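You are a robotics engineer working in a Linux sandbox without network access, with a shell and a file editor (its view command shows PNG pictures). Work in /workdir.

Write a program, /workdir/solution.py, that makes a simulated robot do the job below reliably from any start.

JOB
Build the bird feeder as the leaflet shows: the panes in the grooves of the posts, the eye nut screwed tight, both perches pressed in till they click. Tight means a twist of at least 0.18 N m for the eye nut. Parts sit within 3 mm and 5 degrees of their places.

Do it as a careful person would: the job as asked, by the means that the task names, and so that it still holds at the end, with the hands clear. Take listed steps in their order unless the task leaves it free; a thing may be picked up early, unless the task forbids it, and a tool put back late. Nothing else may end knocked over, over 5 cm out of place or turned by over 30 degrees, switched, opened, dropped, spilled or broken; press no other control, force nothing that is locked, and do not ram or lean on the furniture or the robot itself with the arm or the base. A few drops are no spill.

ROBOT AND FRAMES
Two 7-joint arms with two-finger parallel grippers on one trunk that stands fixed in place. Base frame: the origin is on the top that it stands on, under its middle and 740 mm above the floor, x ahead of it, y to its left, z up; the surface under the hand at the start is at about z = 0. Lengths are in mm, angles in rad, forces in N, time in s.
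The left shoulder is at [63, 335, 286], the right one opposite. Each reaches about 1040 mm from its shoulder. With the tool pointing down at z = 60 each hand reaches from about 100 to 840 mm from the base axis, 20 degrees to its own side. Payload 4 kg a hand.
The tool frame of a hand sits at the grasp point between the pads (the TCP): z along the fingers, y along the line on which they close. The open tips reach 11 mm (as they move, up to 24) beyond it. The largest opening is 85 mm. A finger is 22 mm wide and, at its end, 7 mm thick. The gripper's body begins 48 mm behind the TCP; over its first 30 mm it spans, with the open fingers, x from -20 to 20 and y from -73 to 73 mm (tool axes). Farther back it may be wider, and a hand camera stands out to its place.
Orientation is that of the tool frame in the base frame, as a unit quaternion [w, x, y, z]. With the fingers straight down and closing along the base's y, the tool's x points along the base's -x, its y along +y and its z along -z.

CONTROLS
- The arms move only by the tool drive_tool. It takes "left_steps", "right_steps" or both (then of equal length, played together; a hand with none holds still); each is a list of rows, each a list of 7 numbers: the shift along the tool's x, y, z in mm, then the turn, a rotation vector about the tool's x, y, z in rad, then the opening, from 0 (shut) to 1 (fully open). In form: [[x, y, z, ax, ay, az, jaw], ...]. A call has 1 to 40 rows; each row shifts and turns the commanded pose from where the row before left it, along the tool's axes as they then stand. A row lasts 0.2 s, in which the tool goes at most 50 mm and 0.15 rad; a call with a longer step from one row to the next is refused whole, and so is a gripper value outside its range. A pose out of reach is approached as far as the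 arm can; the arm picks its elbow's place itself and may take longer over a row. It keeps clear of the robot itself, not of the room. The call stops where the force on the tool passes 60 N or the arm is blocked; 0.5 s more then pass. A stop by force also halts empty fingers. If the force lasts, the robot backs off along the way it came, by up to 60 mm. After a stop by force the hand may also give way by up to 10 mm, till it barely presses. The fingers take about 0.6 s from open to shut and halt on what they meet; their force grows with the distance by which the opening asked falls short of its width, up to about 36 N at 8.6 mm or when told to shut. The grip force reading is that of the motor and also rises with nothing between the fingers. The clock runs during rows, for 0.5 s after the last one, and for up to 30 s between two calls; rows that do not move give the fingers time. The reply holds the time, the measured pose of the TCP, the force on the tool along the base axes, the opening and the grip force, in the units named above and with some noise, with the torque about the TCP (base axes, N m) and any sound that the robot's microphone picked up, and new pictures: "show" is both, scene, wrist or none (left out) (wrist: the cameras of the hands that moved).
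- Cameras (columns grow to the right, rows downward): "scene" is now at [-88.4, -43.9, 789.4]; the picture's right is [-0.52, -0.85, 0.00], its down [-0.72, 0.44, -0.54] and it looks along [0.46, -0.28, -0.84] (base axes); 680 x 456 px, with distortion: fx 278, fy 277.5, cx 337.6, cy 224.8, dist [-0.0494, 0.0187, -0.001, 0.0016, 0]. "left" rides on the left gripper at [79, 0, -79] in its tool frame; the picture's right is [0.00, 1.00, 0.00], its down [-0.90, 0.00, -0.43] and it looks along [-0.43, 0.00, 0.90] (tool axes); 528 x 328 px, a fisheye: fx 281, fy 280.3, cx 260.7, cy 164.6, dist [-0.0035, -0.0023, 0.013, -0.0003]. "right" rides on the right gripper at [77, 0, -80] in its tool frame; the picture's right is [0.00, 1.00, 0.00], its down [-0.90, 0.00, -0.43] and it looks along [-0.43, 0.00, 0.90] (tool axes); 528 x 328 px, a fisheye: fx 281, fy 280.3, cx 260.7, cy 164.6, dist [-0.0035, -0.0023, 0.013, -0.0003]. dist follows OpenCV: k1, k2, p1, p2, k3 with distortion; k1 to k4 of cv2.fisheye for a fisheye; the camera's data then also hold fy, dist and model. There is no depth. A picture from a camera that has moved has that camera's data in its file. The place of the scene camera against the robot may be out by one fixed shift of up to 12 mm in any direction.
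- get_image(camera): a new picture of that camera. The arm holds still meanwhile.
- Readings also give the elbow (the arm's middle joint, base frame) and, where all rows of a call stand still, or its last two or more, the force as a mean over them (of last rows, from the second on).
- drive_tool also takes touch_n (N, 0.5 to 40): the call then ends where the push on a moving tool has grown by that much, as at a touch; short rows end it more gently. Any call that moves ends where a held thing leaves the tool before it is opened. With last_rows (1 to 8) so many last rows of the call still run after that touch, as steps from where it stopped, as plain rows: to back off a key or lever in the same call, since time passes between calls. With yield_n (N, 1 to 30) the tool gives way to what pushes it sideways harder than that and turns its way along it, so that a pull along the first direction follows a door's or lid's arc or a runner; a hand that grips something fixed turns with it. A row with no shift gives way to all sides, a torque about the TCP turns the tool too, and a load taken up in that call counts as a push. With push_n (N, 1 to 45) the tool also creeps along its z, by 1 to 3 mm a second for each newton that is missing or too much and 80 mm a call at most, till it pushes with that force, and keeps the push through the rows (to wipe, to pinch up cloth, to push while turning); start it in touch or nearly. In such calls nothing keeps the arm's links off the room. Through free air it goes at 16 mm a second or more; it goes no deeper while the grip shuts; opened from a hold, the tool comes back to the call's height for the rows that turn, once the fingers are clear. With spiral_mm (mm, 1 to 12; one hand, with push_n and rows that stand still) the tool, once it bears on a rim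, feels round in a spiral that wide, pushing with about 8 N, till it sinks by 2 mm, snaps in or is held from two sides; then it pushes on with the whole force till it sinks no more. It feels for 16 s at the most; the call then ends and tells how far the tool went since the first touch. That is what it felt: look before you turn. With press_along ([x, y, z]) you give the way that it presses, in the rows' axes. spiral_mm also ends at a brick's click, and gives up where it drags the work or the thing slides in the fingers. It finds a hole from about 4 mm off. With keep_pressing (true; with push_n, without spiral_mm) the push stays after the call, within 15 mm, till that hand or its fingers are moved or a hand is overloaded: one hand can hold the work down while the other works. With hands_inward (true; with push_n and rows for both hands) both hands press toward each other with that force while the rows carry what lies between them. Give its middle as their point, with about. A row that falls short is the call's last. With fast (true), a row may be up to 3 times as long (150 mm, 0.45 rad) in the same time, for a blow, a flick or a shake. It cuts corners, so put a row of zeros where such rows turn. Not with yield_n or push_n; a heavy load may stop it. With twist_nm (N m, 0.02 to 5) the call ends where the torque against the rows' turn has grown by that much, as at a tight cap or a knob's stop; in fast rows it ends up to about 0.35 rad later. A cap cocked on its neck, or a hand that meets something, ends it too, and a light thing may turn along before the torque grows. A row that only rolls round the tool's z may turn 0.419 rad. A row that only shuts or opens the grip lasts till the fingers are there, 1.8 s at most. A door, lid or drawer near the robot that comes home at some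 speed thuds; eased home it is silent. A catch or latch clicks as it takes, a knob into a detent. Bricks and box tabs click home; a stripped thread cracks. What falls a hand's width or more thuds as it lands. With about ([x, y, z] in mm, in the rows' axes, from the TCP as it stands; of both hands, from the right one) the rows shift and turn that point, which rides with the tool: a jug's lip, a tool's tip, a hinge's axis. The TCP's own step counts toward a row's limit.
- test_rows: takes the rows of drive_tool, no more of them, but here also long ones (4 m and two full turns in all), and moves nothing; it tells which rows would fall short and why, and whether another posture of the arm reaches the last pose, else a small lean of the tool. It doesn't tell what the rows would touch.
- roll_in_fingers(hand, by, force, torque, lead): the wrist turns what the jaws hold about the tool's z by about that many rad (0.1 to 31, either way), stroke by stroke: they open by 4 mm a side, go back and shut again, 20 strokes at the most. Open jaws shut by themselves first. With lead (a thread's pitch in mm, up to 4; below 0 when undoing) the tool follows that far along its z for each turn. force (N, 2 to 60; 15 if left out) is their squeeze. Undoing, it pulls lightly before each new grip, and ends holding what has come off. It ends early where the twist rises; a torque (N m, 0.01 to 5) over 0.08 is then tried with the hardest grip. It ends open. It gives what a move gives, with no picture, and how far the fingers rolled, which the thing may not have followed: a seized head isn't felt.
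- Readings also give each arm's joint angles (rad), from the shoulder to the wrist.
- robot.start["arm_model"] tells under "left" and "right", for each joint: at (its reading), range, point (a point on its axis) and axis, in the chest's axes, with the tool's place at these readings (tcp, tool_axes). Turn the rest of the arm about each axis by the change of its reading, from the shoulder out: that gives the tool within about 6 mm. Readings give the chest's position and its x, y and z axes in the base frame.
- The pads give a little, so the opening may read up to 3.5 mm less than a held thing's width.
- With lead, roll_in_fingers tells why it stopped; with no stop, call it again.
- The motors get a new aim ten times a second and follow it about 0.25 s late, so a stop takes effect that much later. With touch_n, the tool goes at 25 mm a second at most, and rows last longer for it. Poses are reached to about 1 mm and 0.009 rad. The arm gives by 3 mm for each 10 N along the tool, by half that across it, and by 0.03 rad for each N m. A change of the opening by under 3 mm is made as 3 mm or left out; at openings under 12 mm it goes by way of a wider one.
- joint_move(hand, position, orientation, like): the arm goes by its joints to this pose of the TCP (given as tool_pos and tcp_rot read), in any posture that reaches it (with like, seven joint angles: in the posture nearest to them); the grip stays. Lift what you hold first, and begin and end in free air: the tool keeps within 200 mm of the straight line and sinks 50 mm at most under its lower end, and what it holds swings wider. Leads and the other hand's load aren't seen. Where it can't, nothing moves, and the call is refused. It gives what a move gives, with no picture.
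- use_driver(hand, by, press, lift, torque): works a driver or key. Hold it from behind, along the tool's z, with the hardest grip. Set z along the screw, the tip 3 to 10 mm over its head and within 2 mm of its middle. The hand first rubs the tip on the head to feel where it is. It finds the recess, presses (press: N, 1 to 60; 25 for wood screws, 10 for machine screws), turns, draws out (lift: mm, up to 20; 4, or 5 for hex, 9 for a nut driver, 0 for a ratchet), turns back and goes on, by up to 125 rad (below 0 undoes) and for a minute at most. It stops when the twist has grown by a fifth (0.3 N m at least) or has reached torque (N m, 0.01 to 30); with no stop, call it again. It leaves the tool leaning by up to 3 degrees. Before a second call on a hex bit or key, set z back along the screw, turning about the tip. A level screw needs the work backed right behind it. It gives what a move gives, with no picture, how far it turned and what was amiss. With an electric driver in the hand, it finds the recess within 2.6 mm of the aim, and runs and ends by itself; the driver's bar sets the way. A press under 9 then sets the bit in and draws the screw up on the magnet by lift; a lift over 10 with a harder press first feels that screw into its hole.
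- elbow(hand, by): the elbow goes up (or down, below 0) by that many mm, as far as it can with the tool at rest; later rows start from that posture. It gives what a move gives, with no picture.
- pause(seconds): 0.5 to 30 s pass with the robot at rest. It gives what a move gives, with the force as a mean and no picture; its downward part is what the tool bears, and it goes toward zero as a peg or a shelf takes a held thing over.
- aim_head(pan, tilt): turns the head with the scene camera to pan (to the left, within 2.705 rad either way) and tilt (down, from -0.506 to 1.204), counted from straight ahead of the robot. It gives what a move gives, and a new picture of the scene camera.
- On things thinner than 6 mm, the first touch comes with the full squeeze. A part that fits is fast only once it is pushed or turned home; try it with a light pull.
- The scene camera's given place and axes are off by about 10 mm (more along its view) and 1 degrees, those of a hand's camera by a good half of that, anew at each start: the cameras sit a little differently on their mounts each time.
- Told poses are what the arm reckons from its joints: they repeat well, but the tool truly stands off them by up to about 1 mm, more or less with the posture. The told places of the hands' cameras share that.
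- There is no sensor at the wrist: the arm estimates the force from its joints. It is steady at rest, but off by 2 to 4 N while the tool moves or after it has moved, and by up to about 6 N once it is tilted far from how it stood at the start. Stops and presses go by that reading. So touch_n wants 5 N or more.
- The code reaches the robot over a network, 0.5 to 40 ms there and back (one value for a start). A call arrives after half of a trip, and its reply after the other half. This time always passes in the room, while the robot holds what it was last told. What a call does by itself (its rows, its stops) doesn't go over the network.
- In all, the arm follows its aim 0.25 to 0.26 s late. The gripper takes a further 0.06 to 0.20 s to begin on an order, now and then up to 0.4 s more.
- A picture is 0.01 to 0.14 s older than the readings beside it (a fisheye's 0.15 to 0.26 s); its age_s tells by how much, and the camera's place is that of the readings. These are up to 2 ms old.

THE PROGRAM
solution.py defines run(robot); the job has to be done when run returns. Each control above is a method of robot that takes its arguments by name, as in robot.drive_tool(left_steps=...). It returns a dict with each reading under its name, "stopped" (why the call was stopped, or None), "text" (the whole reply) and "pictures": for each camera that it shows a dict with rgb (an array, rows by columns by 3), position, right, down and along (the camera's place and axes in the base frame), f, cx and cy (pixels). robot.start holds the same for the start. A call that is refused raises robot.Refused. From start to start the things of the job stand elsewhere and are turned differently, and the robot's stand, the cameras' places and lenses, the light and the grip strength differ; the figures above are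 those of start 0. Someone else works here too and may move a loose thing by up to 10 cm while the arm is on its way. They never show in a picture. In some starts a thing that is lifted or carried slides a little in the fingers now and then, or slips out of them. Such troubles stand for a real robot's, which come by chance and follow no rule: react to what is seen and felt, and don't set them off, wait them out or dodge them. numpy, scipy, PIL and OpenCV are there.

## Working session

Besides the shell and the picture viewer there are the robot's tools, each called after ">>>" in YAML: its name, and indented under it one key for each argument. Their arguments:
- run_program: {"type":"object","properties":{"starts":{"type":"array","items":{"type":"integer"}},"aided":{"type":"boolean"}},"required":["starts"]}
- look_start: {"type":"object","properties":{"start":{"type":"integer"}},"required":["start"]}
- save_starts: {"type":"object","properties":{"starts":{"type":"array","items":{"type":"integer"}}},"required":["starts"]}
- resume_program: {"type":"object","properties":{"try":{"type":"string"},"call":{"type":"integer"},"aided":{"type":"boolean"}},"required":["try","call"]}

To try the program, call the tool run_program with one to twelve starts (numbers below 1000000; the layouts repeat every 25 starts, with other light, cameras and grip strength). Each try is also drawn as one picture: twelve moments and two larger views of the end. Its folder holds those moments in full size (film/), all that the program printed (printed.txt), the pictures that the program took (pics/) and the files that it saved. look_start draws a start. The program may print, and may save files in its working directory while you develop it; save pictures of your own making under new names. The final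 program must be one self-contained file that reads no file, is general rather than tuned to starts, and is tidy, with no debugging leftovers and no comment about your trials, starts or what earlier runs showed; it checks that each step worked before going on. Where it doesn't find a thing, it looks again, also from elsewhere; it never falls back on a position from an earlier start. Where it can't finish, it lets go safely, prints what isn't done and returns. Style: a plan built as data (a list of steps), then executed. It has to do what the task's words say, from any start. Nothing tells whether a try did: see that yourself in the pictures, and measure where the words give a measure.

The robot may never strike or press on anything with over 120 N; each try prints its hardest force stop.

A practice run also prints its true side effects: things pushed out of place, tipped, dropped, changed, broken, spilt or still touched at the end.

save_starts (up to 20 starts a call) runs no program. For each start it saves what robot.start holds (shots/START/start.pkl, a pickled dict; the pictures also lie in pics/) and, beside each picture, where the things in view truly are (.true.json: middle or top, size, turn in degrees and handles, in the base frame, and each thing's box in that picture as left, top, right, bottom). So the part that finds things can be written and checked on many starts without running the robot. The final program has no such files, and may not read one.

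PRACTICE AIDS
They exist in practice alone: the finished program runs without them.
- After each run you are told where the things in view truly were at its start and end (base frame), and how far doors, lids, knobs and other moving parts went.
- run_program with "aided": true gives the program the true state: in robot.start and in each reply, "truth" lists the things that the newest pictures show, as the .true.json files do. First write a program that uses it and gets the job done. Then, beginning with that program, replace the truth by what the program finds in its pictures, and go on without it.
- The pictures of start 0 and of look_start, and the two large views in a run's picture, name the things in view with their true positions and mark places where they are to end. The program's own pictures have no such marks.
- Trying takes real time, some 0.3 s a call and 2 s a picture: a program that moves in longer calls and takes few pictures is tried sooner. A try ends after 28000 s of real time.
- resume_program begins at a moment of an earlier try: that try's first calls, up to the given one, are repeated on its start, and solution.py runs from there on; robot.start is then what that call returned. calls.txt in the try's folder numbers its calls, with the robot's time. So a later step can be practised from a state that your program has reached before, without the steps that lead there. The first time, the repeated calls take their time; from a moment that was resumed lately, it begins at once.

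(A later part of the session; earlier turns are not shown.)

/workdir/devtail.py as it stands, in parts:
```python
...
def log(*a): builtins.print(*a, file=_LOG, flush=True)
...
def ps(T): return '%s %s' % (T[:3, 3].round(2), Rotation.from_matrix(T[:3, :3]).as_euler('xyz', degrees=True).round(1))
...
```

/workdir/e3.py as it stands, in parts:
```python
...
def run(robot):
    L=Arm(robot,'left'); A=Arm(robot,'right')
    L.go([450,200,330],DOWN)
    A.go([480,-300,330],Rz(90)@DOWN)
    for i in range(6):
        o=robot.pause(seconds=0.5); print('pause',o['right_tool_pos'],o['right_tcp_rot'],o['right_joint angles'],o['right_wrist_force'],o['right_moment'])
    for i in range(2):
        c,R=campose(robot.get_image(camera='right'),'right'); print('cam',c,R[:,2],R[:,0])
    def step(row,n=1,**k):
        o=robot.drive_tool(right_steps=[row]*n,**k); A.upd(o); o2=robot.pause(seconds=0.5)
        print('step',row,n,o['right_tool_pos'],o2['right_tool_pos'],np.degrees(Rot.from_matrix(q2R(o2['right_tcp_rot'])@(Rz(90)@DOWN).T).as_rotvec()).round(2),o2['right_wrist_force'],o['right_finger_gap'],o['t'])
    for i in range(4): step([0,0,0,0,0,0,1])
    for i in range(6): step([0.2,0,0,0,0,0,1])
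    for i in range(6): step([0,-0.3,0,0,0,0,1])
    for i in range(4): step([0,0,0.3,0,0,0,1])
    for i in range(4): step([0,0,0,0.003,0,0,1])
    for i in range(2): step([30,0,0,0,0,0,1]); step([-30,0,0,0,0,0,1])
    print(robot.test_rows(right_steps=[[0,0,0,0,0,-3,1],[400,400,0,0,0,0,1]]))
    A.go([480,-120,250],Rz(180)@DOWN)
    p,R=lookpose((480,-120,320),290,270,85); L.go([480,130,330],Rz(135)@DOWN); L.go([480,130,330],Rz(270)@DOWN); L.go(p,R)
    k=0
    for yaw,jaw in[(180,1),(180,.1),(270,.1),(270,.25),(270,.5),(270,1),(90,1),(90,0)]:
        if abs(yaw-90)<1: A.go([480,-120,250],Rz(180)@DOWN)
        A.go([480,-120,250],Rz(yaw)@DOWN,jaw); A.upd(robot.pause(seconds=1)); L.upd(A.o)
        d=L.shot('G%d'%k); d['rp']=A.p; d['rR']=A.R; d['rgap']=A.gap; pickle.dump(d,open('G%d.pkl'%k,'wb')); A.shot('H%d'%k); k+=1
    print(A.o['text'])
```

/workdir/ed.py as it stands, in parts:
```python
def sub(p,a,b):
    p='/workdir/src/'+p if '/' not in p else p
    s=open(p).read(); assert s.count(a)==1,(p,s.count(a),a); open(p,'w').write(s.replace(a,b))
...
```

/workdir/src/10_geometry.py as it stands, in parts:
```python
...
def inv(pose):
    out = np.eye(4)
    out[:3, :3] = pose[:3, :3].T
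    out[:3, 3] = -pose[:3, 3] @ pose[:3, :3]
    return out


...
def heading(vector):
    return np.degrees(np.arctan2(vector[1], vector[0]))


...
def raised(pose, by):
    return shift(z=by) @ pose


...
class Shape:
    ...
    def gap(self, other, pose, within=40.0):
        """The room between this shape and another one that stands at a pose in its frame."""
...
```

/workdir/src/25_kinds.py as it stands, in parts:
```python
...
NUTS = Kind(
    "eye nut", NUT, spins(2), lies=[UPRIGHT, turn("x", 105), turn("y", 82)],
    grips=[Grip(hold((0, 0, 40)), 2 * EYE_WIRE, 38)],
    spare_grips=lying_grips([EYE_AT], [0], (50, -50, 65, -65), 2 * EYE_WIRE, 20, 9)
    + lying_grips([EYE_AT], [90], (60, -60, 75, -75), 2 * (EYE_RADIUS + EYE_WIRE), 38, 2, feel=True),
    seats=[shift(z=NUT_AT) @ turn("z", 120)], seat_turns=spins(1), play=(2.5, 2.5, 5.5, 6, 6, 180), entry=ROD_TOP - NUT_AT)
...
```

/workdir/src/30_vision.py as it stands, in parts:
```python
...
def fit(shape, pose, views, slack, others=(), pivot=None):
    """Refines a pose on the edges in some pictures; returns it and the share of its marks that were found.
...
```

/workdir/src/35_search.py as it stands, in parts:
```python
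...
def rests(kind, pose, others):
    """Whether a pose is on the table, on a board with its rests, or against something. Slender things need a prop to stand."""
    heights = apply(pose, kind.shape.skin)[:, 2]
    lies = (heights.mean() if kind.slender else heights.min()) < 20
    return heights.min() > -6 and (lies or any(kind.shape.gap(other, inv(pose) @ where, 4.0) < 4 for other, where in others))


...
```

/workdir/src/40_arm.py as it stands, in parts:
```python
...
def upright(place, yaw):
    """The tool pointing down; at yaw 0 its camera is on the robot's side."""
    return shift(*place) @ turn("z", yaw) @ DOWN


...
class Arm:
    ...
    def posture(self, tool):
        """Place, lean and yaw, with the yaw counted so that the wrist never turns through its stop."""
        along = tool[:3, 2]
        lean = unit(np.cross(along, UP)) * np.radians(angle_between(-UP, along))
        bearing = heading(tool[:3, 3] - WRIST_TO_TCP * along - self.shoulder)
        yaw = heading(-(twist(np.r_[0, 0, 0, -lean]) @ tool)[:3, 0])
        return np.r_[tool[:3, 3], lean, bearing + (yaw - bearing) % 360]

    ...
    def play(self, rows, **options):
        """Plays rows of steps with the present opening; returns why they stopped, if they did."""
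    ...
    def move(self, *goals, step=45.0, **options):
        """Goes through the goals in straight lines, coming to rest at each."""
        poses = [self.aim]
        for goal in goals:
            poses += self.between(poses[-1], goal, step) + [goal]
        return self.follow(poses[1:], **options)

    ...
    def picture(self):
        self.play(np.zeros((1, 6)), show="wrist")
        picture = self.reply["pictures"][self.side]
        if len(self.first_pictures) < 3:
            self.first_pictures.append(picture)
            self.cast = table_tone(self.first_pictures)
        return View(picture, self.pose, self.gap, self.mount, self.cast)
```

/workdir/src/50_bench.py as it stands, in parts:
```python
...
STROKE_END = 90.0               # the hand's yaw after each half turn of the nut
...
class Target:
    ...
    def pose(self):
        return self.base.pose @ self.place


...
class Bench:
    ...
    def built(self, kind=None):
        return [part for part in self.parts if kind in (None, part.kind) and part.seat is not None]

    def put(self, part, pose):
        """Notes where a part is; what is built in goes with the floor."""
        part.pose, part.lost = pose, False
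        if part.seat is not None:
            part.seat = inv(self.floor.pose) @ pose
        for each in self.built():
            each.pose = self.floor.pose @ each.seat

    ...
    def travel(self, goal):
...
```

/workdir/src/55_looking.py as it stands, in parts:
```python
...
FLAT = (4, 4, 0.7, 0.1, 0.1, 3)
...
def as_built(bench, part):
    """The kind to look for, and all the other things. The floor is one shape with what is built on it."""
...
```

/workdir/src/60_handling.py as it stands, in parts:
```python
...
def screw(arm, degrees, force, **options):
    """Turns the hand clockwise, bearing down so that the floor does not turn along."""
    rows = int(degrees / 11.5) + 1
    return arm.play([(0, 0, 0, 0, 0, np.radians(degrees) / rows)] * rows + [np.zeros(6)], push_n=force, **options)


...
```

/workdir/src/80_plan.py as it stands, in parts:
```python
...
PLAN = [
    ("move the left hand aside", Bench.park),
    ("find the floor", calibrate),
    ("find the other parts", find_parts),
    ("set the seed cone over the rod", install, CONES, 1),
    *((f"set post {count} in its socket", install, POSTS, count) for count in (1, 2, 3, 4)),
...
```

```bash
cd /workdir; cat build.py devtail.py devstate.py ed.py vv.py mock.py t11.py
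```

```text
import sys,glob,pickle,re
# usage: build.py [last|- [statefile|- [extra.py]]]   |  build.py final
s=''.join(open(f).read() for f in sorted(glob.glob('/workdir/src/[1-8]*.py')))
a=sys.argv[1:]
if a[:1]!=['final']:
    s+=open('/workdir/devtail.py').read().replace('DEVSTATE',open('/workdir/devstate.py').read())
    s+='LAST = %s\n'%(a[0] if a and a[0]!='-' else None)
    st=None
    if len(a)>1 and a[1]!='-':
        st=pickle.load(open(a[1],'rb'))['state']; print('resume at call',st['calls']); st=pickle.dumps(st)
    s+='STATE = %r\n'%st
    for f in a[2:]: s+=open(f).read()
else:
    s=re.sub(r'(?m)^ *note\(.*\)\n','',s)
    assert 'note(' not in s
compile(s,'solution.py','exec')
open('/workdir/solution.py','w').write(s)


# ---- DEV
import pickle, time as _time, builtins, traceback
DEV = dict(n=0, calls=0, truth=None, t=0, step=0)
np.set_printoptions(precision=2, suppress=True, linewidth=200)
_LOG = open('log.txt', 'w')
def log(*a): builtins.print(*a, file=_LOG, flush=True)
def print(*a): log('!!', *a); builtins.print(*a)
def ps(T): return '%s %s' % (T[:3, 3].round(2), Rotation.from_matrix(T[:3, :3]).as_euler('xyz', degrees=True).round(1))
def note(what, *a):
    if what in ("seen", "held"):
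        part, pose, share, views = a[:4]
        if pose is None: return log('   %s %s: none' % (what, part.kind.name))
        d = untwist(inv(part.pose) @ nearest_turn(part.kind, pose, part.pose))
        return log('   %s %s v%s %.2f moved %s %s -> %s' % (what, part.kind.name, [v.n for v in views], share, d[:3], np.degrees(d[3:]).round(1), ps(pose)), *np.round(a[4:], 1))
    log('  ', what, *[ps(x) if getattr(x, 'shape', 0) == (4, 4) else np.array(x).round(1).tolist() if isinstance(x, list) else round(x, 2) if isinstance(x, float) else x for x in a])
class Spy:
    def __init__(s, r): s._r = r; s.start = r.start; s.Refused = r.Refused
    def __getattr__(s, k):
        f = getattr(s._r, k)
        def g(**kw):
            o = f(**kw); DEV['calls'] += 1; DEV['t'] = o.get('t', DEV.get('t'))
            if o.get('truth'): DEV['truth'] = o['truth']
            x = [l for l in o['text'].split('\n') if any(w in l.lower() for w in ('sound', 'heard', 'click', 'thud', 'stop', 'short'))]
            x = [l for l in x if 'changed by as much as was asked' not in l]
            if x: log('      [%d t%.0f]' % (DEV['calls'], DEV['t']), ' | '.join(x))
            return o
        return g
_picture = Arm.picture
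def _pic(self):
    v = _picture(self); v.n = DEV['n']; DEV['n'] += 1
    pickle.dump(dict(pic=self.reply['pictures'][self.side], tool=v.tool, gap=v.gap, mount=self.mount.copy(), cast=self.cast, truth=self.reply.get('truth'), call=DEV['calls'], side=self.side, state=state(DEV['bench'])), open('v%03d.pkl' % v.n, 'wb'))
    return v
Arm.picture = _pic
DEVSTATE
def run(robot):
    robot = Spy(robot); bench = DEV['bench'] = Bench(robot)
    first = 0
    if STATE is not None:
        s = pickle.loads(STATE); restore(bench, s); first = s['step']; DEV.update(calls=s['calls'], n=s['n'])
    try:
        for i, step in list(enumerate(PLAN))[first:LAST]:
            DEV['step'] = i
            log('STEP', i, step[0], 'after call', DEV['calls'], 't', DEV.get('t'), 'cpu %.0f' % _time.process_time())
            pickle.dump(dict(state=state(bench)), open('s%02d.pkl' % i, 'wb'))
            if not carry_out(bench, *step):
                print('GAVE UP at', i, step[0]); bench.arm.picture(); break
        else:
            DEV['step'] = i + 1; pickle.dump(dict(state=state(bench)), open('s%02d.pkl' % (i + 1), 'wb')); print('END after call', DEV['calls'], 'cpu %.0f' % _time.process_time())
        if LAST is None:
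            carry_out(bench, "set down what the hand holds", empty_hand); carry_out(bench, "take the hands away", withdraw)
    except Exception:
        log(traceback.format_exc()); builtins.print('CRASH', traceback.format_exc()[-600:])
ALL = [FLOORS, CONES, POSTS, PANES, ROOFS, NUTS, PERCHES, RACKS, BOARDS]
def state(b):
    b.things(); ix = lambda p: None if p is None else b.parts.index(p); cp = lambda x: None if x is None else x.copy(); t = b.target
    return dict(parts=[(ALL.index(p.kind), p.pose.copy(), cp(p.seat)) for p in b.parts if not p.lost], all=[(p.pose.copy(), p.lost, cp(p.seat), cp(p.home)) for p in b.parts],
                load=ix(b.load), in_hand=b.in_hand, unchecked=ix(b.unchecked), watching=b.watching, grip=b.grip and (b.grip.pose, b.grip.width, b.grip.opening, b.grip.feel), target=t and (ix(t.base), t.place, t.entry, t.short),
                arms=[(a.mount.copy(), a.cast, a.opening, a.aim, a.landings, a.pose, a.gap) for a in (b.arm, b.helper)], fast=[p.fast for p in b.parts], heard=b.arm.heard, calls=DEV['calls'], n=DEV['n'], step=DEV['step'])
def restore(b, s):
    for p, q in zip(b.parts, s['all']): p.pose, p.lost, p.seat, p.home = q
    at = lambda i: None if i is None else b.parts[i]
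    for p, f in zip(b.parts, s.get('fast', ())): p.fast = f
    b.arm.heard = s.get('heard', '')
    b.load, b.in_hand, b.unchecked, b.watching = at(s['load']), s['in_hand'], at(s['unchecked']), s['watching']
    b.grip = s['grip'] and Grip(*s['grip']); b.target = s['target'] and Target(at(s['target'][0]), *s['target'][1:])
    for a, q in zip((b.arm, b.helper), s['arms']):
        a.mount[:], a.cast, a.opening, a.aim, a.landings, a.pose, a.gap = q
        if a.cast is not None: a.first_pictures = [None] * 3
def sub(p,a,b):
    p='/workdir/src/'+p if '/' not in p else p
    s=open(p).read(); assert s.count(a)==1,(p,s.count(a),a); open(p,'w').write(s.replace(a,b))
def cut(p,a,b,new):
    p='/workdir/src/'+p; s=open(p).read(); i=s.index(a); j=s.index(b,i) if b else len(s); open(p,'w').write(s[:i]+new+s[j:])
from dev import *
ALL = [FLOORS, CONES, POSTS, PANES, ROOFS, NUTS, PERCHES, RACKS, BOARDS]
def lv(run,n):
    f=glob.glob('/workdir/runs/%03d_*/v%03d.pkl'%(run,n))[0] if isinstance(run,int) else glob.glob('/workdir/runs/%s/v%03d.pkl'%(run,n))[0]
    d=ld(f); v=View(d['pic'],d['tool'],d['gap'],d['mount'],d['cast'] if d.get('cast') is not None else table_tone([d['pic']])); v.d=d; s=d['state']
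    v.items=[(ALL[k].shape,p) for k,p,q in s['parts']] if s else []; v.fix=[]
    v.load=s and s['load']; v.n=n
    return v
def raw(v,sc=1,label=True):
    im=cv2.resize(v.rgb[:,:,::-1].clip(0,255).astype(np.uint8),None,fx=sc,fy=sc,interpolation=cv2.INTER_CUBIC)
    if label: cv2.putText(im,str(v.n),(4,14),0,0.5,(0,255,255),1)
    return im
if __name__=='__main__':
    run=sys.argv[1]; run=int(run) if run.isdigit() else run; sc=float(sys.argv[2]); ims=[]
    for a in sys.argv[3:]:
        v=lv(run,int(a.rstrip('o')))
        ims.append(show(v,v.items+v.fix,sc,crop=False) if a.endswith('o') else raw(v,sc))
    sheet(ims)
from tr import *
DEV=dict(calls=0,n=0,step=0)
exec(open('/workdir/devstate.py').read())
import dev
def note(what,*a):
    if VERB[0]: print('  ',what,*[ps(x) if getattr(x,'shape',0)==(4,4) else x if not isinstance(x,(Part,list)) else '' for x in a])
VERB=[True]; dev.note=note
class R0:
    start=ld('/workdir/shots/0/start.pkl')
def bench_of(d):
    b=Bench(R0); restore(b,d['state']); return b
def truth_bench(s):
    V,T=load(s); b=Bench(R0); K=dict(floor=FLOORS,cone=CONES,post=POSTS,pane=PANES,roof=ROOFS,nut=NUTS,perch=PERCHES,rack=RACKS,tray=BOARDS)
    for k,P in T:
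        p=[p for p in b.parts if p.kind is K[k] and p.lost][0]; p.pose=p.home=P; p.lost=False
    b.helper.pose=b.helper.aim=PARKED; b.arm.pose=b.arm.aim=V[13].tool
    return b
def go(b,T):
    t=time.time(); r=b.route(T,14.0); m=14
    if r is None: r=b.route(T,6.0); m=6
    lifts=None if r is None else (round(r[0][2,3]-b.arm.aim[2,3]) if len(r)>1 else 0,len(r))
    b.arm.pose=b.arm.aim=T; return '%s m%d %.1fs'%(lifts,m,time.time()-t)
def simulate(b,kind,part=None):
    parts=[part] if part else sorted(b.loose(kind),key=lambda p:np.linalg.norm(p.middle-b.floor.middle)); t=time.time()
    part,c=next(((p,c) for ts in (True,False) for p in parts for c in [choose_grip(b,p,ts)] if c),(None,None)); t=time.time()-t
    if c is None: return 'NO GRIP'
    g,P,tg=c; part.pose=P; b.arm.opening=b.arm.gap=g.opening; o=[go(b,backed_off(P@g.pose))]
    b.load,b.grip,b.in_hand,b.target=part,g,inv(g.pose),tg; b.arm.gap=g.width; b.arm.pose=b.arm.aim=raised(P@g.pose,30)
    o.append(go(b,raised(mouth_of(b),HOVER)@g.pose)); b.load=None; part.pose=tg.pose
    if tg.base is b.floor: part.seat=tg.place
    b.arm.gap=g.opening; b.arm.pose=b.arm.aim=backed_off(raised(tg.pose,tg.short)@g.pose,35)
    return 'g%d %.1fs %s x%.0f short %d %s'%(([*kind.grips,*kind.spare_grips]).index(g),t,'seat' if tg.base is b.floor else 'HOME',tg.pose[0,3],tg.short,' '.join(o))
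if __name__=='__main__':
    VERB[0]=len(sys.argv)==2
    for s in ([int(a) for a in sys.argv[1:]] or S12):
        b=truth_bench(s); print('start',s)
        for kind in [CONES]+[POSTS]*4+[PANES]*4+[ROOFS,NUTS,PERCHES,PERCHES]:
            b.helper.pose=looking(b.floor.pose[:3,3]+(0,0,120),330,-52,74) if kind.slender else PARKED
            r=simulate(b,kind)
            if VERB[0] or 'None' in r or 'NO' in r or 'HOME' in r or 'm6' in r: print(kind.name,r)
# offline survey on stored views
from mock import *
import dev
VERB[0]=False
def survey(s):
    V,T=load(s); b=Bench(R0); b.put(b.floor,[P for k,P in T if k=='floor'][0]); log=[]
    def lo(bench,spot): return V[11:14] if spot[1]<-400 else V[8:11] if spot[1]>-50 else V[0:3]
    def vr(bench,spot,*a): log.append('CLOSE'); return lo(bench,spot)
    def nt(what,*a):
        if what=='seen': log.append('%s %.2f'%(a[0].kind.name[:4],a[2]))
    dev.look_over=lo; dev.views_round=vr; dev.note=nt; t=time.time()
    try: find_parts(b)
    except Trouble as e: log.append(str(e))
    K=dict(floor=FLOORS,cone=CONES,post=POSTS,pane=PANES,roof=ROOFS,nut=NUTS,perch=PERCHES,rack=RACKS,tray=BOARDS)
    err=[(k,round(min(apart(K[k],P,p.pose) for p in b.loose(K[k])),1)) for k,P in T]
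    return '%d %.0fs %s | %s'%(s,time.time()-t,' '.join(log),[e for e in err if e[1]>3.5 and e[0]!='pane' or e[1]>12])
from multiprocessing import Pool
for r in Pool(2).imap(survey,S12): print(r,flush=True)
```

```bash
cd /workdir; cat dropsim.py | head -90; cat dev.py tr.py | head -70
```

```text
# my own parts, dropped in MuJoCo along the planned carry; saves landing poses
from mock import *
import mujoco
from scipy.spatial import HalfspaceIntersection
VERB[0]=False
def verts(sh):
    out=[]
    for pl,(m,r) in zip(sh.solids,sh.balls):
        from scipy.optimize import linprog
        x=linprog([0,0,0,-1],A_ub=np.c_[pl[:,:3],np.ones(len(pl))],b_ub=-pl[:,3],bounds=[(None,None)]*4).x[:3]
        out.append(np.unique(HalfspaceIntersection(pl,x).intersections.round(3),axis=0))
    return out
VC={}
def drop(things,shape,pose,vel,rng):
    assets=[];body=[]
    def geoms(sh):
        if id(sh) not in VC: VC[id(sh)]=verts(sh)
        g=''
        for v in VC[id(sh)]:
            assets.append('<mesh name="m%d" vertex="%s"/>'%(len(assets),' '.join('%.5f'%x for x in v.ravel()/1000))); g+='<geom type="mesh" mesh="m%d"/>'%(len(assets)-1)
        return g
    def at(P): x,y,z,w=Rotation.from_matrix(P[:3,:3]).as_quat(); return 'pos="%f %f %f" quat="%f %f %f %f"'%(*P[:3,3]/1000,w,x,y,z)
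    for sh,P in things: body.append('<body %s>%s</body>'%(at(P),geoms(sh)))
    body.append('<body %s><freejoint/>%s</body>'%(at(pose),geoms(shape)))
    m=mujoco.MjModel.from_xml_string('<mujoco><option timestep="0.001" cone="elliptic"/><default><geom friction="0.55 0.003 0.0003" condim="6" density="650" solref="0.005 1"/></default><asset>%s</asset><worldbody><geom type="box" size=".5 .7 .02" pos=".23 -.2 -.02"/>%s</worldbody></mujoco>'%(''.join(assets),''.join(body)))
    d=mujoco.MjData(m); d.qvel[:3]=vel/1000; d.qvel[3:]=rng.normal(size=3)*1.5
    mujoco.mj_step(m,d,3000)
    P=shift(*d.qpos[:3]*1000); P[:3,:3]=Rotation.from_quat(d.qpos[[4,5,6,3]]).as_matrix(); return P
def cases(s):
    rng=np.random.default_rng(s); b=truth_bench(s); out=[]
    for kind in [CONES]+[POSTS]*4+[PANES]*4+[ROOFS,NUTS,PERCHES,PERCHES]:
        b.helper.pose=looking(b.floor.pose[:3,3]+(0,0,120),330,-52,74) if kind.slender else PARKED
        parts=sorted(b.loose(kind),key=lambda p:np.linalg.norm(p.middle-b.floor.middle))
        part,c=next(((p,c) for p in parts for c in [choose_grip(b,p,True)] if c),(None,None))
        if c is None: continue
        g,P,tg=c; part.pose=P; b.load,b.grip,b.in_hand,b.target=part,g,inv(g.pose),tg; b.arm.gap=g.width; b.arm.pose=b.arm.aim=raised(P@g.pose,30)
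        r=b.route(raised(mouth_of(b),HOVER)@g.pose,14.0)
        if r:
            path=[b.arm.aim]
            for goal in r: path+=b.arm.between(path[-1],goal,30.)
            for _ in range(3):
                i=rng.integers(1,len(path)); L=drop(b.things(part),kind.shape,path[i]@b.in_hand,(path[i]-path[i-1])[:3,3]*5*rng.random(),rng)
                out.append(dict(s=s,part=b.parts.index(part),pose=L,tool=path[i],all=[(p.pose.copy(),p.seat,p.home) for p in b.parts]))
        b.load=None; part.pose=tg.pose; part.seat=tg.place; b.arm.pose=b.arm.aim=upright((500,-220,300),180)
    return out
if __name__=='__main__':
    from multiprocessing import Pool
    C=sum(Pool(2).map(cases,S12),[]); pickle.dump(C,open('drops.pkl','wb'))
    b=Bench(R0)
    for kind in (CONES,POSTS,PANES,ROOFS,NUTS,PERCHES):
        L=[c for c in C if b.parts[c['part']].kind is kind]; mid=(kind.shape.low+kind.shape.high)/2
        z=np.array([apply(c['pose'],mid)[2] for c in L]); tilt=np.array([angle_between(c['pose'][:3,0 if kind is PERCHES else 2],UP) for c in L])
        print(kind.name,len(L),'off table',(z<-20).sum(),'z',np.histogram(z,[-20,14,22,35,50,80,120,300])[0],'tilt',np.histogram(tilt,[0,10,30,60,80,100,130,181])[0])
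import glob,pickle,os,sys,time
_src=''.join(open(f).read() for f in sorted(glob.glob('/workdir/src/[1-8]*.py')))
exec(compile(_src,'SRC','exec'))
np.set_printoptions(precision=2,suppress=True,linewidth=170)
def ld(f): return pickle.load(open(f,'rb'))
def oldview(f,mount):
    d=ld(f); T=shift(*d['p']); T[:3,:3]=d['R']; return View(d['pic'],T,d['gap'],mount)
def show(view,items,sc=3,crop=True,reach=1.5,pad=12):
    im=cv2.resize(view.rgb[:,:,::-1].clip(0,255).astype(np.uint8),None,fx=sc,fy=sc,interpolation=cv2.INTER_CUBIC); al=[]
    for i,(sh,po) in enumerate(items):
        P,px,n,l=view.outline(sh,po,items[:i]+items[i+1:])
        if not len(px): continue
        off,cl=view.edges(px,n,reach); al.append(px)
        for p,o,c in zip(px,off,cl):
            cv2.circle(im,tuple(int(round(a*16)) for a in (p+.5)*sc-.5),20,(0,255,0) if abs(o)<.5 and c>.15 else (0,255,255) if abs(o)<1.2 and c>.15 else (255,0,255),-1,cv2.LINE_AA,4)
    if crop and al:
        a=np.vstack(al); lo=((a.min(0)-pad).clip(0)*sc).astype(int); hi=((a.max(0)+pad)*sc).astype(int); im=im[lo[1]:hi[1],lo[0]:hi[0]]
    return im
def sheet(ims,out='/workdir/v/a.png',W=1600):
    rows=[];cur=[]
    for im in ims:
        if cur and sum(i.shape[1] for i in cur)+im.shape[1]>W: rows.append(cur);cur=[]
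        cur.append(im[:,:W])
    rows.append(cur)
    R=[]
    for r in rows:
        h=max(i.shape[0] for i in r); x=np.hstack([np.pad(i,((0,h-i.shape[0]),(0,0),(0,0))) for i in r]); R.append(x)
    w=max(x.shape[1] for x in R)
    cv2.imwrite(out,np.vstack([np.pad(x,((0,0),(0,w-x.shape[1]),(0,0))) for x in R]))
def ps(T): return '%s rpy %s'%(T[:3,3].round(2),Rotation.from_matrix(T[:3,:3]).as_euler('xyz',degrees=True).round(2))
from vv import *
KINDS = {"bird feeder floor": 'floor', "seed cone": 'cone', "grooved post": 'post', "feeder pane": 'pane', "feeder roof": 'roof', "eye nut": 'nut', "round perch": 'perch', "cream parts board":'board'}
SH=dict(floor=FLOOR,cone=CONE,post=POST,pane=PANE,roof=ROOF,nut=NUT,perch=PERCH,rack=RACK,tray=BOARD)
def tposes(views):
    T={}
    for v in views:
        for t in v.d['truth'] or []:
            if t['name'] in KINDS: T[(t['name'],tuple(np.round(np.array(t['centre'])/8)))]=t
    out=[]
    for t in T.values():
        k=KINDS[t['name']]; x,y,z=t['centre']
        if k=='board': k='rack' if y<-200 else 'tray'
        if k in('floor','rack','tray'): P=shift(x,y,0)@turn('z',t['yaw']-90)
        elif k=='perch': P=shift(x,y,z)@turn('z',t['yaw'])
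        elif k=='pane': P=shift(x,y,z)@turn('z',t['yaw'])@turn('x',t['tilt'])@shift(z=-50)
        else: P=shift(x,y,t['foot_top_z'][0]-(0.5 if k=='post' else 0))@turn('z',t['yaw'])
        if not any(k==a and np.linalg.norm(P[:3,3]-b[:3,3])<5 for a,b in out): out.append((k,P))
    return out
S12=[3,4,5,6,7,8,10,13,17,20,22,24]
def load(s,cal=True):
    V=[lv('012_start%d'%s,n) for n in range(16)]
    m=np.zeros(6); ml=np.zeros(6)
    if cal: m[:]=ld('/workdir/mounts12.pkl')[s]
    c=table_tone([v.d['pic'] for v in V[:3]])
    for v in V[:14]: v.tones=tones_of(cv2.GaussianBlur(v.rgb,(0,0),0.9))-c
    for v in V: v.mount=m if v.d['side']=='right' else ml
    return V,tposes(V)
```

```bash
cd /workdir; python3 - <<'E'
from ed import *
sub('35_search.py',"""    return heights.min() > -6 and (lies or any(kind.shape.gap(other, inv(pose) @ where, 4.0) < 4 for other, where in others))""",
"""    propped = lies or any(kind.shape.gap(other, inv(pose) @ where, 4.0) < 4 for other, where in others)
    return propped and heights.min() > -6 or not kind.grips""")
E
cat > x3.py <<'E'

def tighten(bench):
    arm, nut, grip = bench.arm, bench.built(NUTS)[0], NUTS.grips[0]
    axis = bench.floor.pose[:2, 3]
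    yaw = STROKE_END + 20 + (heading(nut.pose[:3, 0]) - STROKE_END - 20) % 180
    tool = upright((*axis, (nut.pose @ grip.pose)[2, 3]), yaw)
    bench.unchecked, arm.opening = nut, grip.opening
    bench.travel(raised(tool, 30))
    arm.move(tool, step=4.0, touch_n=6)
    def st(tag):
        j = arm.reply['right_joint angles']
        log('  %s yaw %.2f j7 %.2f Mz %.3f F %s z %.1f aimz %.1f gap %.1f' % (tag, arm.posture(arm.pose)[6], np.degrees(j[6]), arm.moment[2], arm.force, arm.pose[2, 3], arm.aim[2, 3], arm.gap))
    def still(n=3): arm.play(np.zeros((n, 6)))
    def probe():
        st('turned'); still(); st('still ')
        arm.grip(14); still(); st('opened')
    for k in range(9):
        arm.grip(0)
        yaw = arm.posture(arm.pose)[6]
        s = screw(arm, yaw - STROKE_END, 9, twist_nm=0.3)
        log('stroke', k, s)
        z = arm.pose[2, 3]
        if k % 2 == 0: probe()
        arm.grip(grip.opening)
        arm.move(upright((*axis, z), arm.posture(arm.pose)[6] + 180))
    big = 0
    for k in range(30):
        arm.grip(0); st('shut  ')
        m0 = arm.moment[2]
        s = screw(arm, 45 if not big else 12, 12, twist_nm=0.3)
        log('step', k, s)
        z = arm.pose[2, 3]; m = arm.moment[2]
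        probe()
        drop = m - arm.moment[2]
        if drop > 0.12 or s: big += 1
        v = arm.picture()
        kind, others = as_built(bench, bench.floor)
        p, sh = fit(kind.shape, bench.floor.pose, [v], FLAT, others); log('   floor', ps(p), round(sh, 2)); bench.put(bench.floor, p)
        yaw = arm.posture(arm.pose)[6]
        if yaw < STROKE_END + 10:
            arm.grip(grip.opening); yaw += 180
        arm.move(upright((*axis, z), yaw))
        if big > 9: break
    arm.grip(grip.opening); arm.move(raised(arm.aim, 35), step=12.0)
PLAN[14] = ('t', tighten)
E
python3 build.py 15 runs/020_start2/s14.pkl x3.py; grep -n -A32 "STEP 14" runs/020_start2/log.txt | cut -c1-130
```

```text
resume at call 224
172:STEP 14 screw the eye nut tight after call 224 t 448.6 cpu 32
173-   stroke False 89.84 -0.05 [-0.01 -2.3  -0.45] [-1.7 -3.8 10.2] 5.6
174-   stroke False 89.84 -0.05 [-0.61  0.6  -2.95] [-4.2 -4.   8.2] 5.6
175-   stroke False 90.16 -0.07 [-0.01  4.9  -4.55] [-3.8  2.2 10.7] 5.6
176-      [240 t506] stopped in row 10 (right hand): the torque grew by the amount asked; the commanded pose is now the measured o
177-   stroke True 178.05 -0.09 [ 0.09  0.7  -4.75] [ 0.8 -3.3  0.4] 5.6
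178-   stroke False 172.2 -0.1 [-0.01  1.6  -4.85] [-2.7 -4.3 13.5] 5.6
179-   stroke False 166.11 -0.01 [ 0.09  2.1  -4.85] [-3.5 -3.4 16.1] 5.6
180-   stroke False 160.08 0.01 [ 0.29  2.5  -4.95] [-2.2 -2.3 14.9] 5.6
181-   stroke False 153.98 0.05 [ 0.49  2.9  -5.05] [-2.7 -0.7 17.4] 5.6
182-   stroke False 90.32 0.07 [ 2.69  4.5  -5.05] [4.4 2.7 7.8] 5.6
183-   stroke False 90.16 0.03 [-2.11 -0.1  -5.55] [-1.7  1.   9.8] 5.6
184-   stroke False 90.0 -0.02 [-0.51  0.1  -5.95] [-1.   0.9  8.2] 5.6
185-   stroke False 90.49 -0.13 [-0.51 -0.5  -6.45] [-3.  -1.1 10.3] 5.6
186-   stroke False 90.08 -0.05 [-0.51  0.1  -6.75] [-2.2  0.2 10.3] 5.6
187-   stroke False 90.16 -0.04 [-0.81  0.6  -7.65] [-1.8  0.9  8.2] 5.6
188-   stroke False 90.4 0.01 [-1.01  0.8  -7.95] [-3.1  1.7  8.5] 5.6
189-   stroke False 90.4 -0.11 [ 1.19 -0.3  -8.65] [-0.7  2.6  9.2] 5.6
190-      [277 t626] stopped in row 5 (right hand): the torque grew by the amount asked; the commanded pose is now the measured on
191-   stroke True 224.41 -0.1 [-0.51 -2.8  -8.65] [-0.3 -0.5  0.8] 5.6
192-   stroke False 219.41 0.25 [-0.61 -2.9  -8.65] [-4.9 -3.4 13.7] 5.6
193-   stroke False 213.72 0.14 [-0.71 -2.9  -8.75] [-5.4 -3.1 16.3] 6.1
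194-   stroke False 207.66 0.45 [-0.71 -2.8  -8.75] [-4.6 -4.1 15. ] 6.1
195-   stroke False 201.79 0.45 [-0.71 -2.9  -8.85] [-3.5 -1.9 16. ] 6.1
196-   stroke False 195.74 0.46 [-0.71 -2.8  -8.85] [-4.6 -3.  15.6] 6.1
197-!! The eye nut took a twist of 0.45 N m.
198-   seen floor v[65] 0.71 moved [ 0.29 -2.29 -0.24] [-0.1 -0.1 -3.6] -> [ 512.05 -213.3     0.1 ] [-0. -0. -5.]
199-   seen eye nut v[65] 0.83 moved [-1.22 -2.4   1.03] [-0.  -0.1  3.4] -> [ 511.84 -213.31  195.79] [   0.4    0.4 -164.5]
200-   inspected 0.83 [-0.03  0.17 -1.31  0.03  0.59 80.09]
201-STEP 15 lay perch 1 in its notches after call 286 t 635.2 cpu 33
202-   grip 2.35 [604.48  46.29  42.63] [180.  -41.9  90.7] [ 626.57 -274.01   46.9 ] [-142.2  -35.4   60.8] 0.0
203-   seen perch v[66] 1.00 moved [ 1.1  -0.76 -0.  ] [0.  0.1 0. ] -> [603.1   95.66  19.74] [  0.   -0.  -89.2]
204-   gripped 9.9 [ 0.15  0.23 -1.14]
```

>>> resume_program:
  try: "runs/020_start2"
  call: 224
  aided: true

```text
start 2: the program ran to its end; ended at 832 s after 241 calls; force stops 0; side effects: none; picture: runs/021_start2/film.png
truly, at the start (base frame, mm): bird feeder floor middle [512.0, -213.0, 101.0], turned 89.0 degrees; seed cone middle [639.0, -38.0, 28.0], turned 91.0 degrees; grooved post middle [621.0, -611.0, 76.0], turned 88.0 degrees; feeder pane middle [423.0, -445.0, 58.0], turned 88.0 degrees; grooved post middle [623.0, -546.0, 76.0], turned 88.0 degrees; feeder pane middle [419.0, -569.0, 58.0], turned 88.0 degrees; grooved post middle [625.0, -481.0, 76.0], turned 178.0 degrees; feeder pane middle [523.0, -448.0, 58.0], turned 88.0 degrees; grooved post middle [627.0, -416.0, 76.0], turned -2.0 degrees; feeder pane middle [519.0, -572.0, 58.0], turned 88.0 degrees;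 feeder roof middle [472.0, 89.0, 42.0], turned 91.0 degrees; eye nut middle [504.0, -50.0, 27.0], turned 91.0 degrees; round perch middle [603.0, 96.0, 21.0], turned 91.0 degrees; round perch middle [653.0, 97.0, 21.0], turned 91.0 degrees; cream parts board middle [533.0, 50.0, 11.0], turned 91.0 degrees; leaflet middle [244.0, -234.0, 133.0], turned 90.0 degrees
truly, at the end (base frame, mm): bird feeder floor middle [508.0, -211.0, 101.0], turned 88.0 degrees; seed cone middle [509.0, -211.0, 38.0], turned 66.0 degrees; grooved post middle [553.0, -259.0, 67.0], turned 88.0 degrees; feeder pane middle [462.0, -210.0, 80.0], turned -92.0 degrees; grooved post middle [461.0, -256.0, 67.0], turned -2.0 degrees; feeder pane middle [506.0, -258.0, 80.0], turned 178.0 degrees; grooved post middle [555.0, -167.0, 67.0], turned 178.0 degrees; feeder pane middle [509.0, -166.0, 80.0], turned 178.0 degrees; grooved post middle [463.0, -164.0, 67.0], turned -92.0 degrees; feeder pane middle [554.0, -213.0, 80.0], turned -92.0 degrees; feeder roof middle [509.0, -211.0, 161.0], turned 88.0 degrees; eye nut middle [508.0, -211.0, 214.0], turned 15.0 degrees; round perch middle [603.0, 96.0, 21.0], turned 91.0 degrees; round perch middle [653.0, 97.0, 21.0], turned 91.0 degrees; leaflet middle [244.0, -234.0, 133.0], turned 90.0 degrees; scrap tray middle [280.0, 315.0, 23.0], turned 90.0 degrees
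solution.py:1676: RuntimeWarning: divide by zero encountered in scalar divide
  return arm.play([(0, 0, 0, 0, 0, np.radians(degrees) / rows)] * rows + [np.zeros(6)], push_n=force, **options)
END after call 465 cpu 3
```

```bash
cd /workdir; grep -v "shut  " runs/021_start2/log.txt | grep -v "still " | sed 's/stopped in row.*//' | cut -c1-110 | awk '{printf "%s\n",$0}' | head -150
```

```text
STEP 14 t after call 224 t 0 cpu 1
stroke 0 None
  turned yaw 89.68 j7 -95.11 Mz -0.060 F [-0.8 -2.9  8.2] z 241.2 aimz 238.5 gap 5.6
  opened yaw 89.68 j7 -95.11 Mz -0.100 F [0.1 0.3 0.7] z 241.2 aimz 238.5 gap 14.1
stroke 1 None
stroke 2 None
  turned yaw 90.32 j7 -95.68 Mz 0.010 F [-3.6  3.3  9.2] z 237.2 aimz 234.5 gap 5.6
  opened yaw 90.32 j7 -95.68 Mz -0.010 F [-0.4 -0.1  0.3] z 237.2 aimz 234.5 gap 14.1
stroke 3 None
      [250 t524] 
stroke 4 
  turned yaw 250.62 j7 49.50 Mz -0.060 F [0.4 0.1 0.4] z 236.5 aimz 236.5 gap 5.6
  opened yaw 250.62 j7 49.50 Mz -0.060 F [0.1 0.4 0.2] z 236.4 aimz 236.5 gap 14.1
stroke 5 None
stroke 6 None
  turned yaw 90.32 j7 -96.03 Mz -0.050 F [-4.5 -2.7  9.4] z 236.2 aimz 233.5 gap 5.6
  opened yaw 90.32 j7 -96.09 Mz -0.100 F [ 0.7 -0.6  0.7] z 236.2 aimz 233.5 gap 14.1
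stroke 7 None
stroke 8 None
  turned yaw 90.16 j7 -96.03 Mz 0.010 F [-0.9  0.6  9. ] z 235.2 aimz 232.5 gap 5.6
  opened yaw 90.16 j7 -96.09 Mz 0.000 F [-0.6 -1.1 -0.8] z 235.2 aimz 232.5 gap 14.1
step 0 None
  turned yaw 225.18 j7 26.01 Mz -0.040 F [-5.5 -0.6 11.2] z 235.0 aimz 231.4 gap 5.6
  opened yaw 225.03 j7 25.90 Mz -0.070 F [-0.4  0.   0. ] z 235.0 aimz 231.4 gap 14.1
   floor [ 509.74 -211.52    0.68] [ 0.1  0.1 -6.4] 0.36
step 1 None
  turned yaw 180.00 j7 -15.01 Mz -0.040 F [-5.1 -1.1 10.6] z 234.9 aimz 231.3 gap 5.6
  opened yaw 179.89 j7 -15.01 Mz -0.070 F [-1.9 -0.2 -0.4] z 234.9 aimz 231.3 gap 14.1
   floor [ 512.22 -210.91    0.69] [  0.    0.  -11.6] 0.84
step 2 None
  turned yaw 134.97 j7 -55.58 Mz -0.130 F [-3.3 -1.2 13.3] z 234.6 aimz 231.0 gap 5.6
  opened yaw 135.08 j7 -55.58 Mz -0.150 F [ 0.4 -0.7  0.9] z 234.6 aimz 231.0 gap 14.1
   floor [ 511.94 -210.83    0.33] [  0.    0.1 -11.5] 0.82
step 3 None
  turned yaw 89.92 j7 -96.49 Mz -0.020 F [-4.3 -1.7 10.7] z 234.8 aimz 231.2 gap 5.6
  opened yaw 89.92 j7 -96.49 Mz -0.050 F [-1.2 -0.5 -0.9] z 234.7 aimz 231.2 gap 14.1
   floor [ 512.41 -210.26    0.2 ] [  0.    0.  -11.5] 0.71
step 4 None
  turned yaw 224.92 j7 25.61 Mz -0.050 F [-2.  -1.3 11.9] z 234.4 aimz 230.8 gap 5.6
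  opened yaw 224.92 j7 25.73 Mz -0.080 F [-0.5 -0.1  0.3] z 234.4 aimz 230.8 gap 14.1
   floor [ 512.38 -210.3     0.06] [  0.    0.  -11.4] 0.83
step 5 None
  turned yaw 180.11 j7 -14.61 Mz -0.020 F [-3.8 -0.4 10.6] z 234.2 aimz 230.6 gap 5.6
  opened yaw 180.11 j7 -14.61 Mz -0.050 F [-0.8  0.7  0. ] z 234.2 aimz 230.6 gap 14.1
   floor [ 512.9  -210.39    0.62] [  0.   -0.  -11.4] 0.89
step 6 None
  turned yaw 134.97 j7 -55.81 Mz -0.090 F [-4.6 -0.5 12.6] z 234.2 aimz 230.6 gap 5.6
  opened yaw 134.97 j7 -55.92 Mz -0.100 F [-1.7 -1.1  0. ] z 234.2 aimz 230.6 gap 14.1
   floor [ 512.49 -210.42    0.35] [  0.    0.1 -11.3] 0.8
step 7 None
  turned yaw 89.84 j7 -96.60 Mz -0.050 F [-2.7  1.2 12.7] z 234.2 aimz 230.6 gap 5.6
  opened yaw 89.84 j7 -96.60 Mz -0.090 F [-0.7 -0.2 -0.3] z 234.2 aimz 230.6 gap 14.1
   floor [ 512.42 -210.62    0.24] [  0.    0.  -11.3] 0.67
step 8 None
  turned yaw 224.92 j7 25.73 Mz -0.020 F [-4.9 -2.1 10.2] z 233.9 aimz 230.3 gap 5.6
  opened yaw 224.77 j7 25.61 Mz -0.040 F [-0.6 -1.6 -0.7] z 233.9 aimz 230.3 gap 14.1
   floor [ 511.77 -210.33    0.16] [  0.    0.  -11.2] 0.84
step 9 None
  turned yaw 179.89 j7 -15.01 Mz -0.030 F [-4.5 -0.5 11.5] z 234.1 aimz 230.5 gap 5.6
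  opened yaw 179.89 j7 -15.01 Mz -0.050 F [-0.3  0.3 -0.2] z 234.0 aimz 230.5 gap 14.1
   floor [ 512.19 -210.69    0.27] [  0.1  -0.  -11.2] 0.87
step 10 None
  turned yaw 134.72 j7 -55.92 Mz -0.020 F [-5.1 -0.8 12.1] z 233.8 aimz 230.2 gap 5.6
  opened yaw 134.72 j7 -55.92 Mz -0.050 F [-1.3 -0.1 -0.2] z 233.8 aimz 230.2 gap 14.1
   floor [ 512.05 -210.7     0.32] [  0.    0.1 -11.1] 0.86
step 11 None
  turned yaw 90.00 j7 -96.31 Mz -0.050 F [-2.5  0.4 13.1] z 233.6 aimz 230.0 gap 5.6
  opened yaw 90.00 j7 -96.31 Mz -0.060 F [ 0.1 -0.2  0.9] z 233.6 aimz 230.0 gap 14.1
   floor [ 512.45 -210.29    0.33] [  0.1  -0.  -11.1] 0.68
step 12 None
  turned yaw 224.92 j7 25.61 Mz -0.080 F [-1.5 -2.5 11.5] z 233.5 aimz 229.9 gap 5.6
  opened yaw 225.03 j7 25.61 Mz -0.110 F [-0.4 -1.4 -0.4] z 233.4 aimz 229.9 gap 14.1
   floor [ 512.63 -210.16    0.31] [  0.1  -0.  -11.1] 0.82
step 13 None
  turned yaw 180.00 j7 -15.13 Mz 0.030 F [-2.9 -0.7 12.7] z 233.4 aimz 229.8 gap 5.6
  opened yaw 180.00 j7 -15.13 Mz 0.000 F [ 0.1  0.4 -0.4] z 233.3 aimz 229.8 gap 14.1
   floor [ 512.61 -210.24    0.37] [  0.1  -0.  -11.1] 0.89
step 14 None
  turned yaw 135.23 j7 -55.58 Mz -0.090 F [-3.1 -0.6 11.4] z 233.3 aimz 229.7 gap 5.6
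  opened yaw 135.23 j7 -55.58 Mz -0.120 F [-0.2 -0.6  1. ] z 233.3 aimz 229.7 gap 14.1
   floor [ 512.45 -210.38    0.44] [  0.    0.1 -11. ] 0.8
step 15 None
  turned yaw 90.16 j7 -96.03 Mz -0.050 F [-2.7 -0.9 11. ] z 233.1 aimz 229.5 gap 5.6
  opened yaw 90.16 j7 -96.03 Mz -0.030 F [-0.4 -0.3  0.2] z 233.1 aimz 229.5 gap 14.1
   floor [ 512.46 -210.67    0.5 ] [  0.1   0.  -11. ] 0.66
      [395 t760] 
step 16 
  turned yaw 235.79 j7 35.29 Mz -0.210 F [-1.2 -1.7  2.3] z 232.9 aimz 232.9 gap 5.6
  opened yaw 235.79 j7 35.41 Mz -0.130 F [-0.7  0.   0.5] z 232.9 aimz 232.9 gap 14.1
   floor [ 512.44 -210.69   -0.11] [  0.1  -0.  -11.1] 0.8
      [402 t768] 
step 17 
  turned yaw 225.65 j7 26.01 Mz -0.100 F [-1.5 -0.7  0.7] z 232.9 aimz 232.9 gap 5.6
  opened yaw 225.69 j7 26.13 Mz -0.080 F [-0.3  0.5  0.9] z 232.9 aimz 232.9 gap 14.1
   floor [ 512.51 -211.19    0.22] [  0.1  -0.  -11.1] 0.82
      [409 t775] 
step 18 
  turned yaw 215.17 j7 16.50 Mz -0.040 F [-0.8 -0.9  0.6] z 232.9 aimz 232.9 gap 5.6
  opened yaw 215.17 j7 16.62 Mz -0.040 F [ 0.2 -0.3  0.4] z 232.8 aimz 232.9 gap 14.1
   floor [ 512.47 -211.43    0.06] [  0.1  -0.  -11.1] 0.87
      [416 t782] 
step 19 
  turned yaw 209.55 j7 11.69 Mz -0.210 F [-0.9 -1.3  0.4] z 233.0 aimz 233.0 gap 5.6
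  opened yaw 209.66 j7 11.92 Mz -0.040 F [-0.8 -0.9 -0.4] z 232.9 aimz 233.0 gap 14.1
   floor [ 511.52 -210.74    0.08] [ 0.1 -0.  -9.7] 0.86
      [423 t790] 
step 20 
  turned yaw 205.54 j7 8.08 Mz -0.060 F [-0.2 -0.3  1.1] z 232.8 aimz 232.8 gap 5.6
  opened yaw 205.77 j7 8.19 Mz 0.020 F [-1.2 -0.4  0.4] z 232.9 aimz 232.8 gap 14.1
   floor [ 511.91 -211.59    0.08] [ 0.1 -0.  -8.2] 0.8
      [430 t796] 
step 21 
  turned yaw 202.84 j7 5.50 Mz -0.110 F [-1.7 -2.2  2.2] z 232.9 aimz 232.9 gap 5.6
  opened yaw 202.73 j7 5.50 Mz -0.090 F [-1.4 -0.4  1. ] z 232.9 aimz 232.9 gap 14.1
   floor [ 511.   -211.63    0.01] [ 0.1 -0.1 -6.9] 0.83
      [437 t803] 
step 22 
  turned yaw 200.98 j7 4.01 Mz -0.130 F [-3.2 -1.2  3.4] z 232.9 aimz 232.9 gap 5.6
  opened yaw 201.20 j7 4.13 Mz -0.050 F [-0.4 -0.7  0. ] z 232.9 aimz 232.9 gap 14.1
   floor [ 510.72 -211.89   -0.11] [ 0.1 -0.  -5.4] 0.81
      [444 t810] 
step 23 
  turned yaw 199.11 j7 2.01 Mz -0.260 F [-2.7 -0.2  0.9] z 232.8 aimz 232.8 gap 5.6
  opened yaw 199.23 j7 2.18 Mz -0.080 F [-0.8  0.   0.2] z 232.9 aimz 232.8 gap 14.1
   floor [ 510.32 -211.54    0.25] [ 0.1 -0.1 -3.1] 0.85
      [451 t817] 
step 24 
  turned yaw 196.91 j7 0.17 Mz -0.170 F [-1.3  0.1  0.8] z 232.7 aimz 232.7 gap 5.6
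  opened yaw 196.91 j7 0.17 Mz -0.110 F [-0.7  0.5 -0.4] z 232.7 aimz 232.7 gap 14.1
   floor [ 510.39 -212.09    0.21] [ 0.1 -0.  -1.3] 0.84
      [458 t824] 
step 25 
  turned yaw 195.06 j7 -1.72 Mz -0.180 F [-0.5 -0.2  1.9] z 232.9 aimz 232.9 gap 5.6
  opened yaw 195.17 j7 -1.49 Mz -0.110 F [ 0.2 -0.9 -0.5] z 233.0 aimz 232.9 gap 14.1
   floor [ 509.14 -211.05    0.21] [ 0.1 -0.  -2.2] 0.79
!! END after call 465 cpu 3
```

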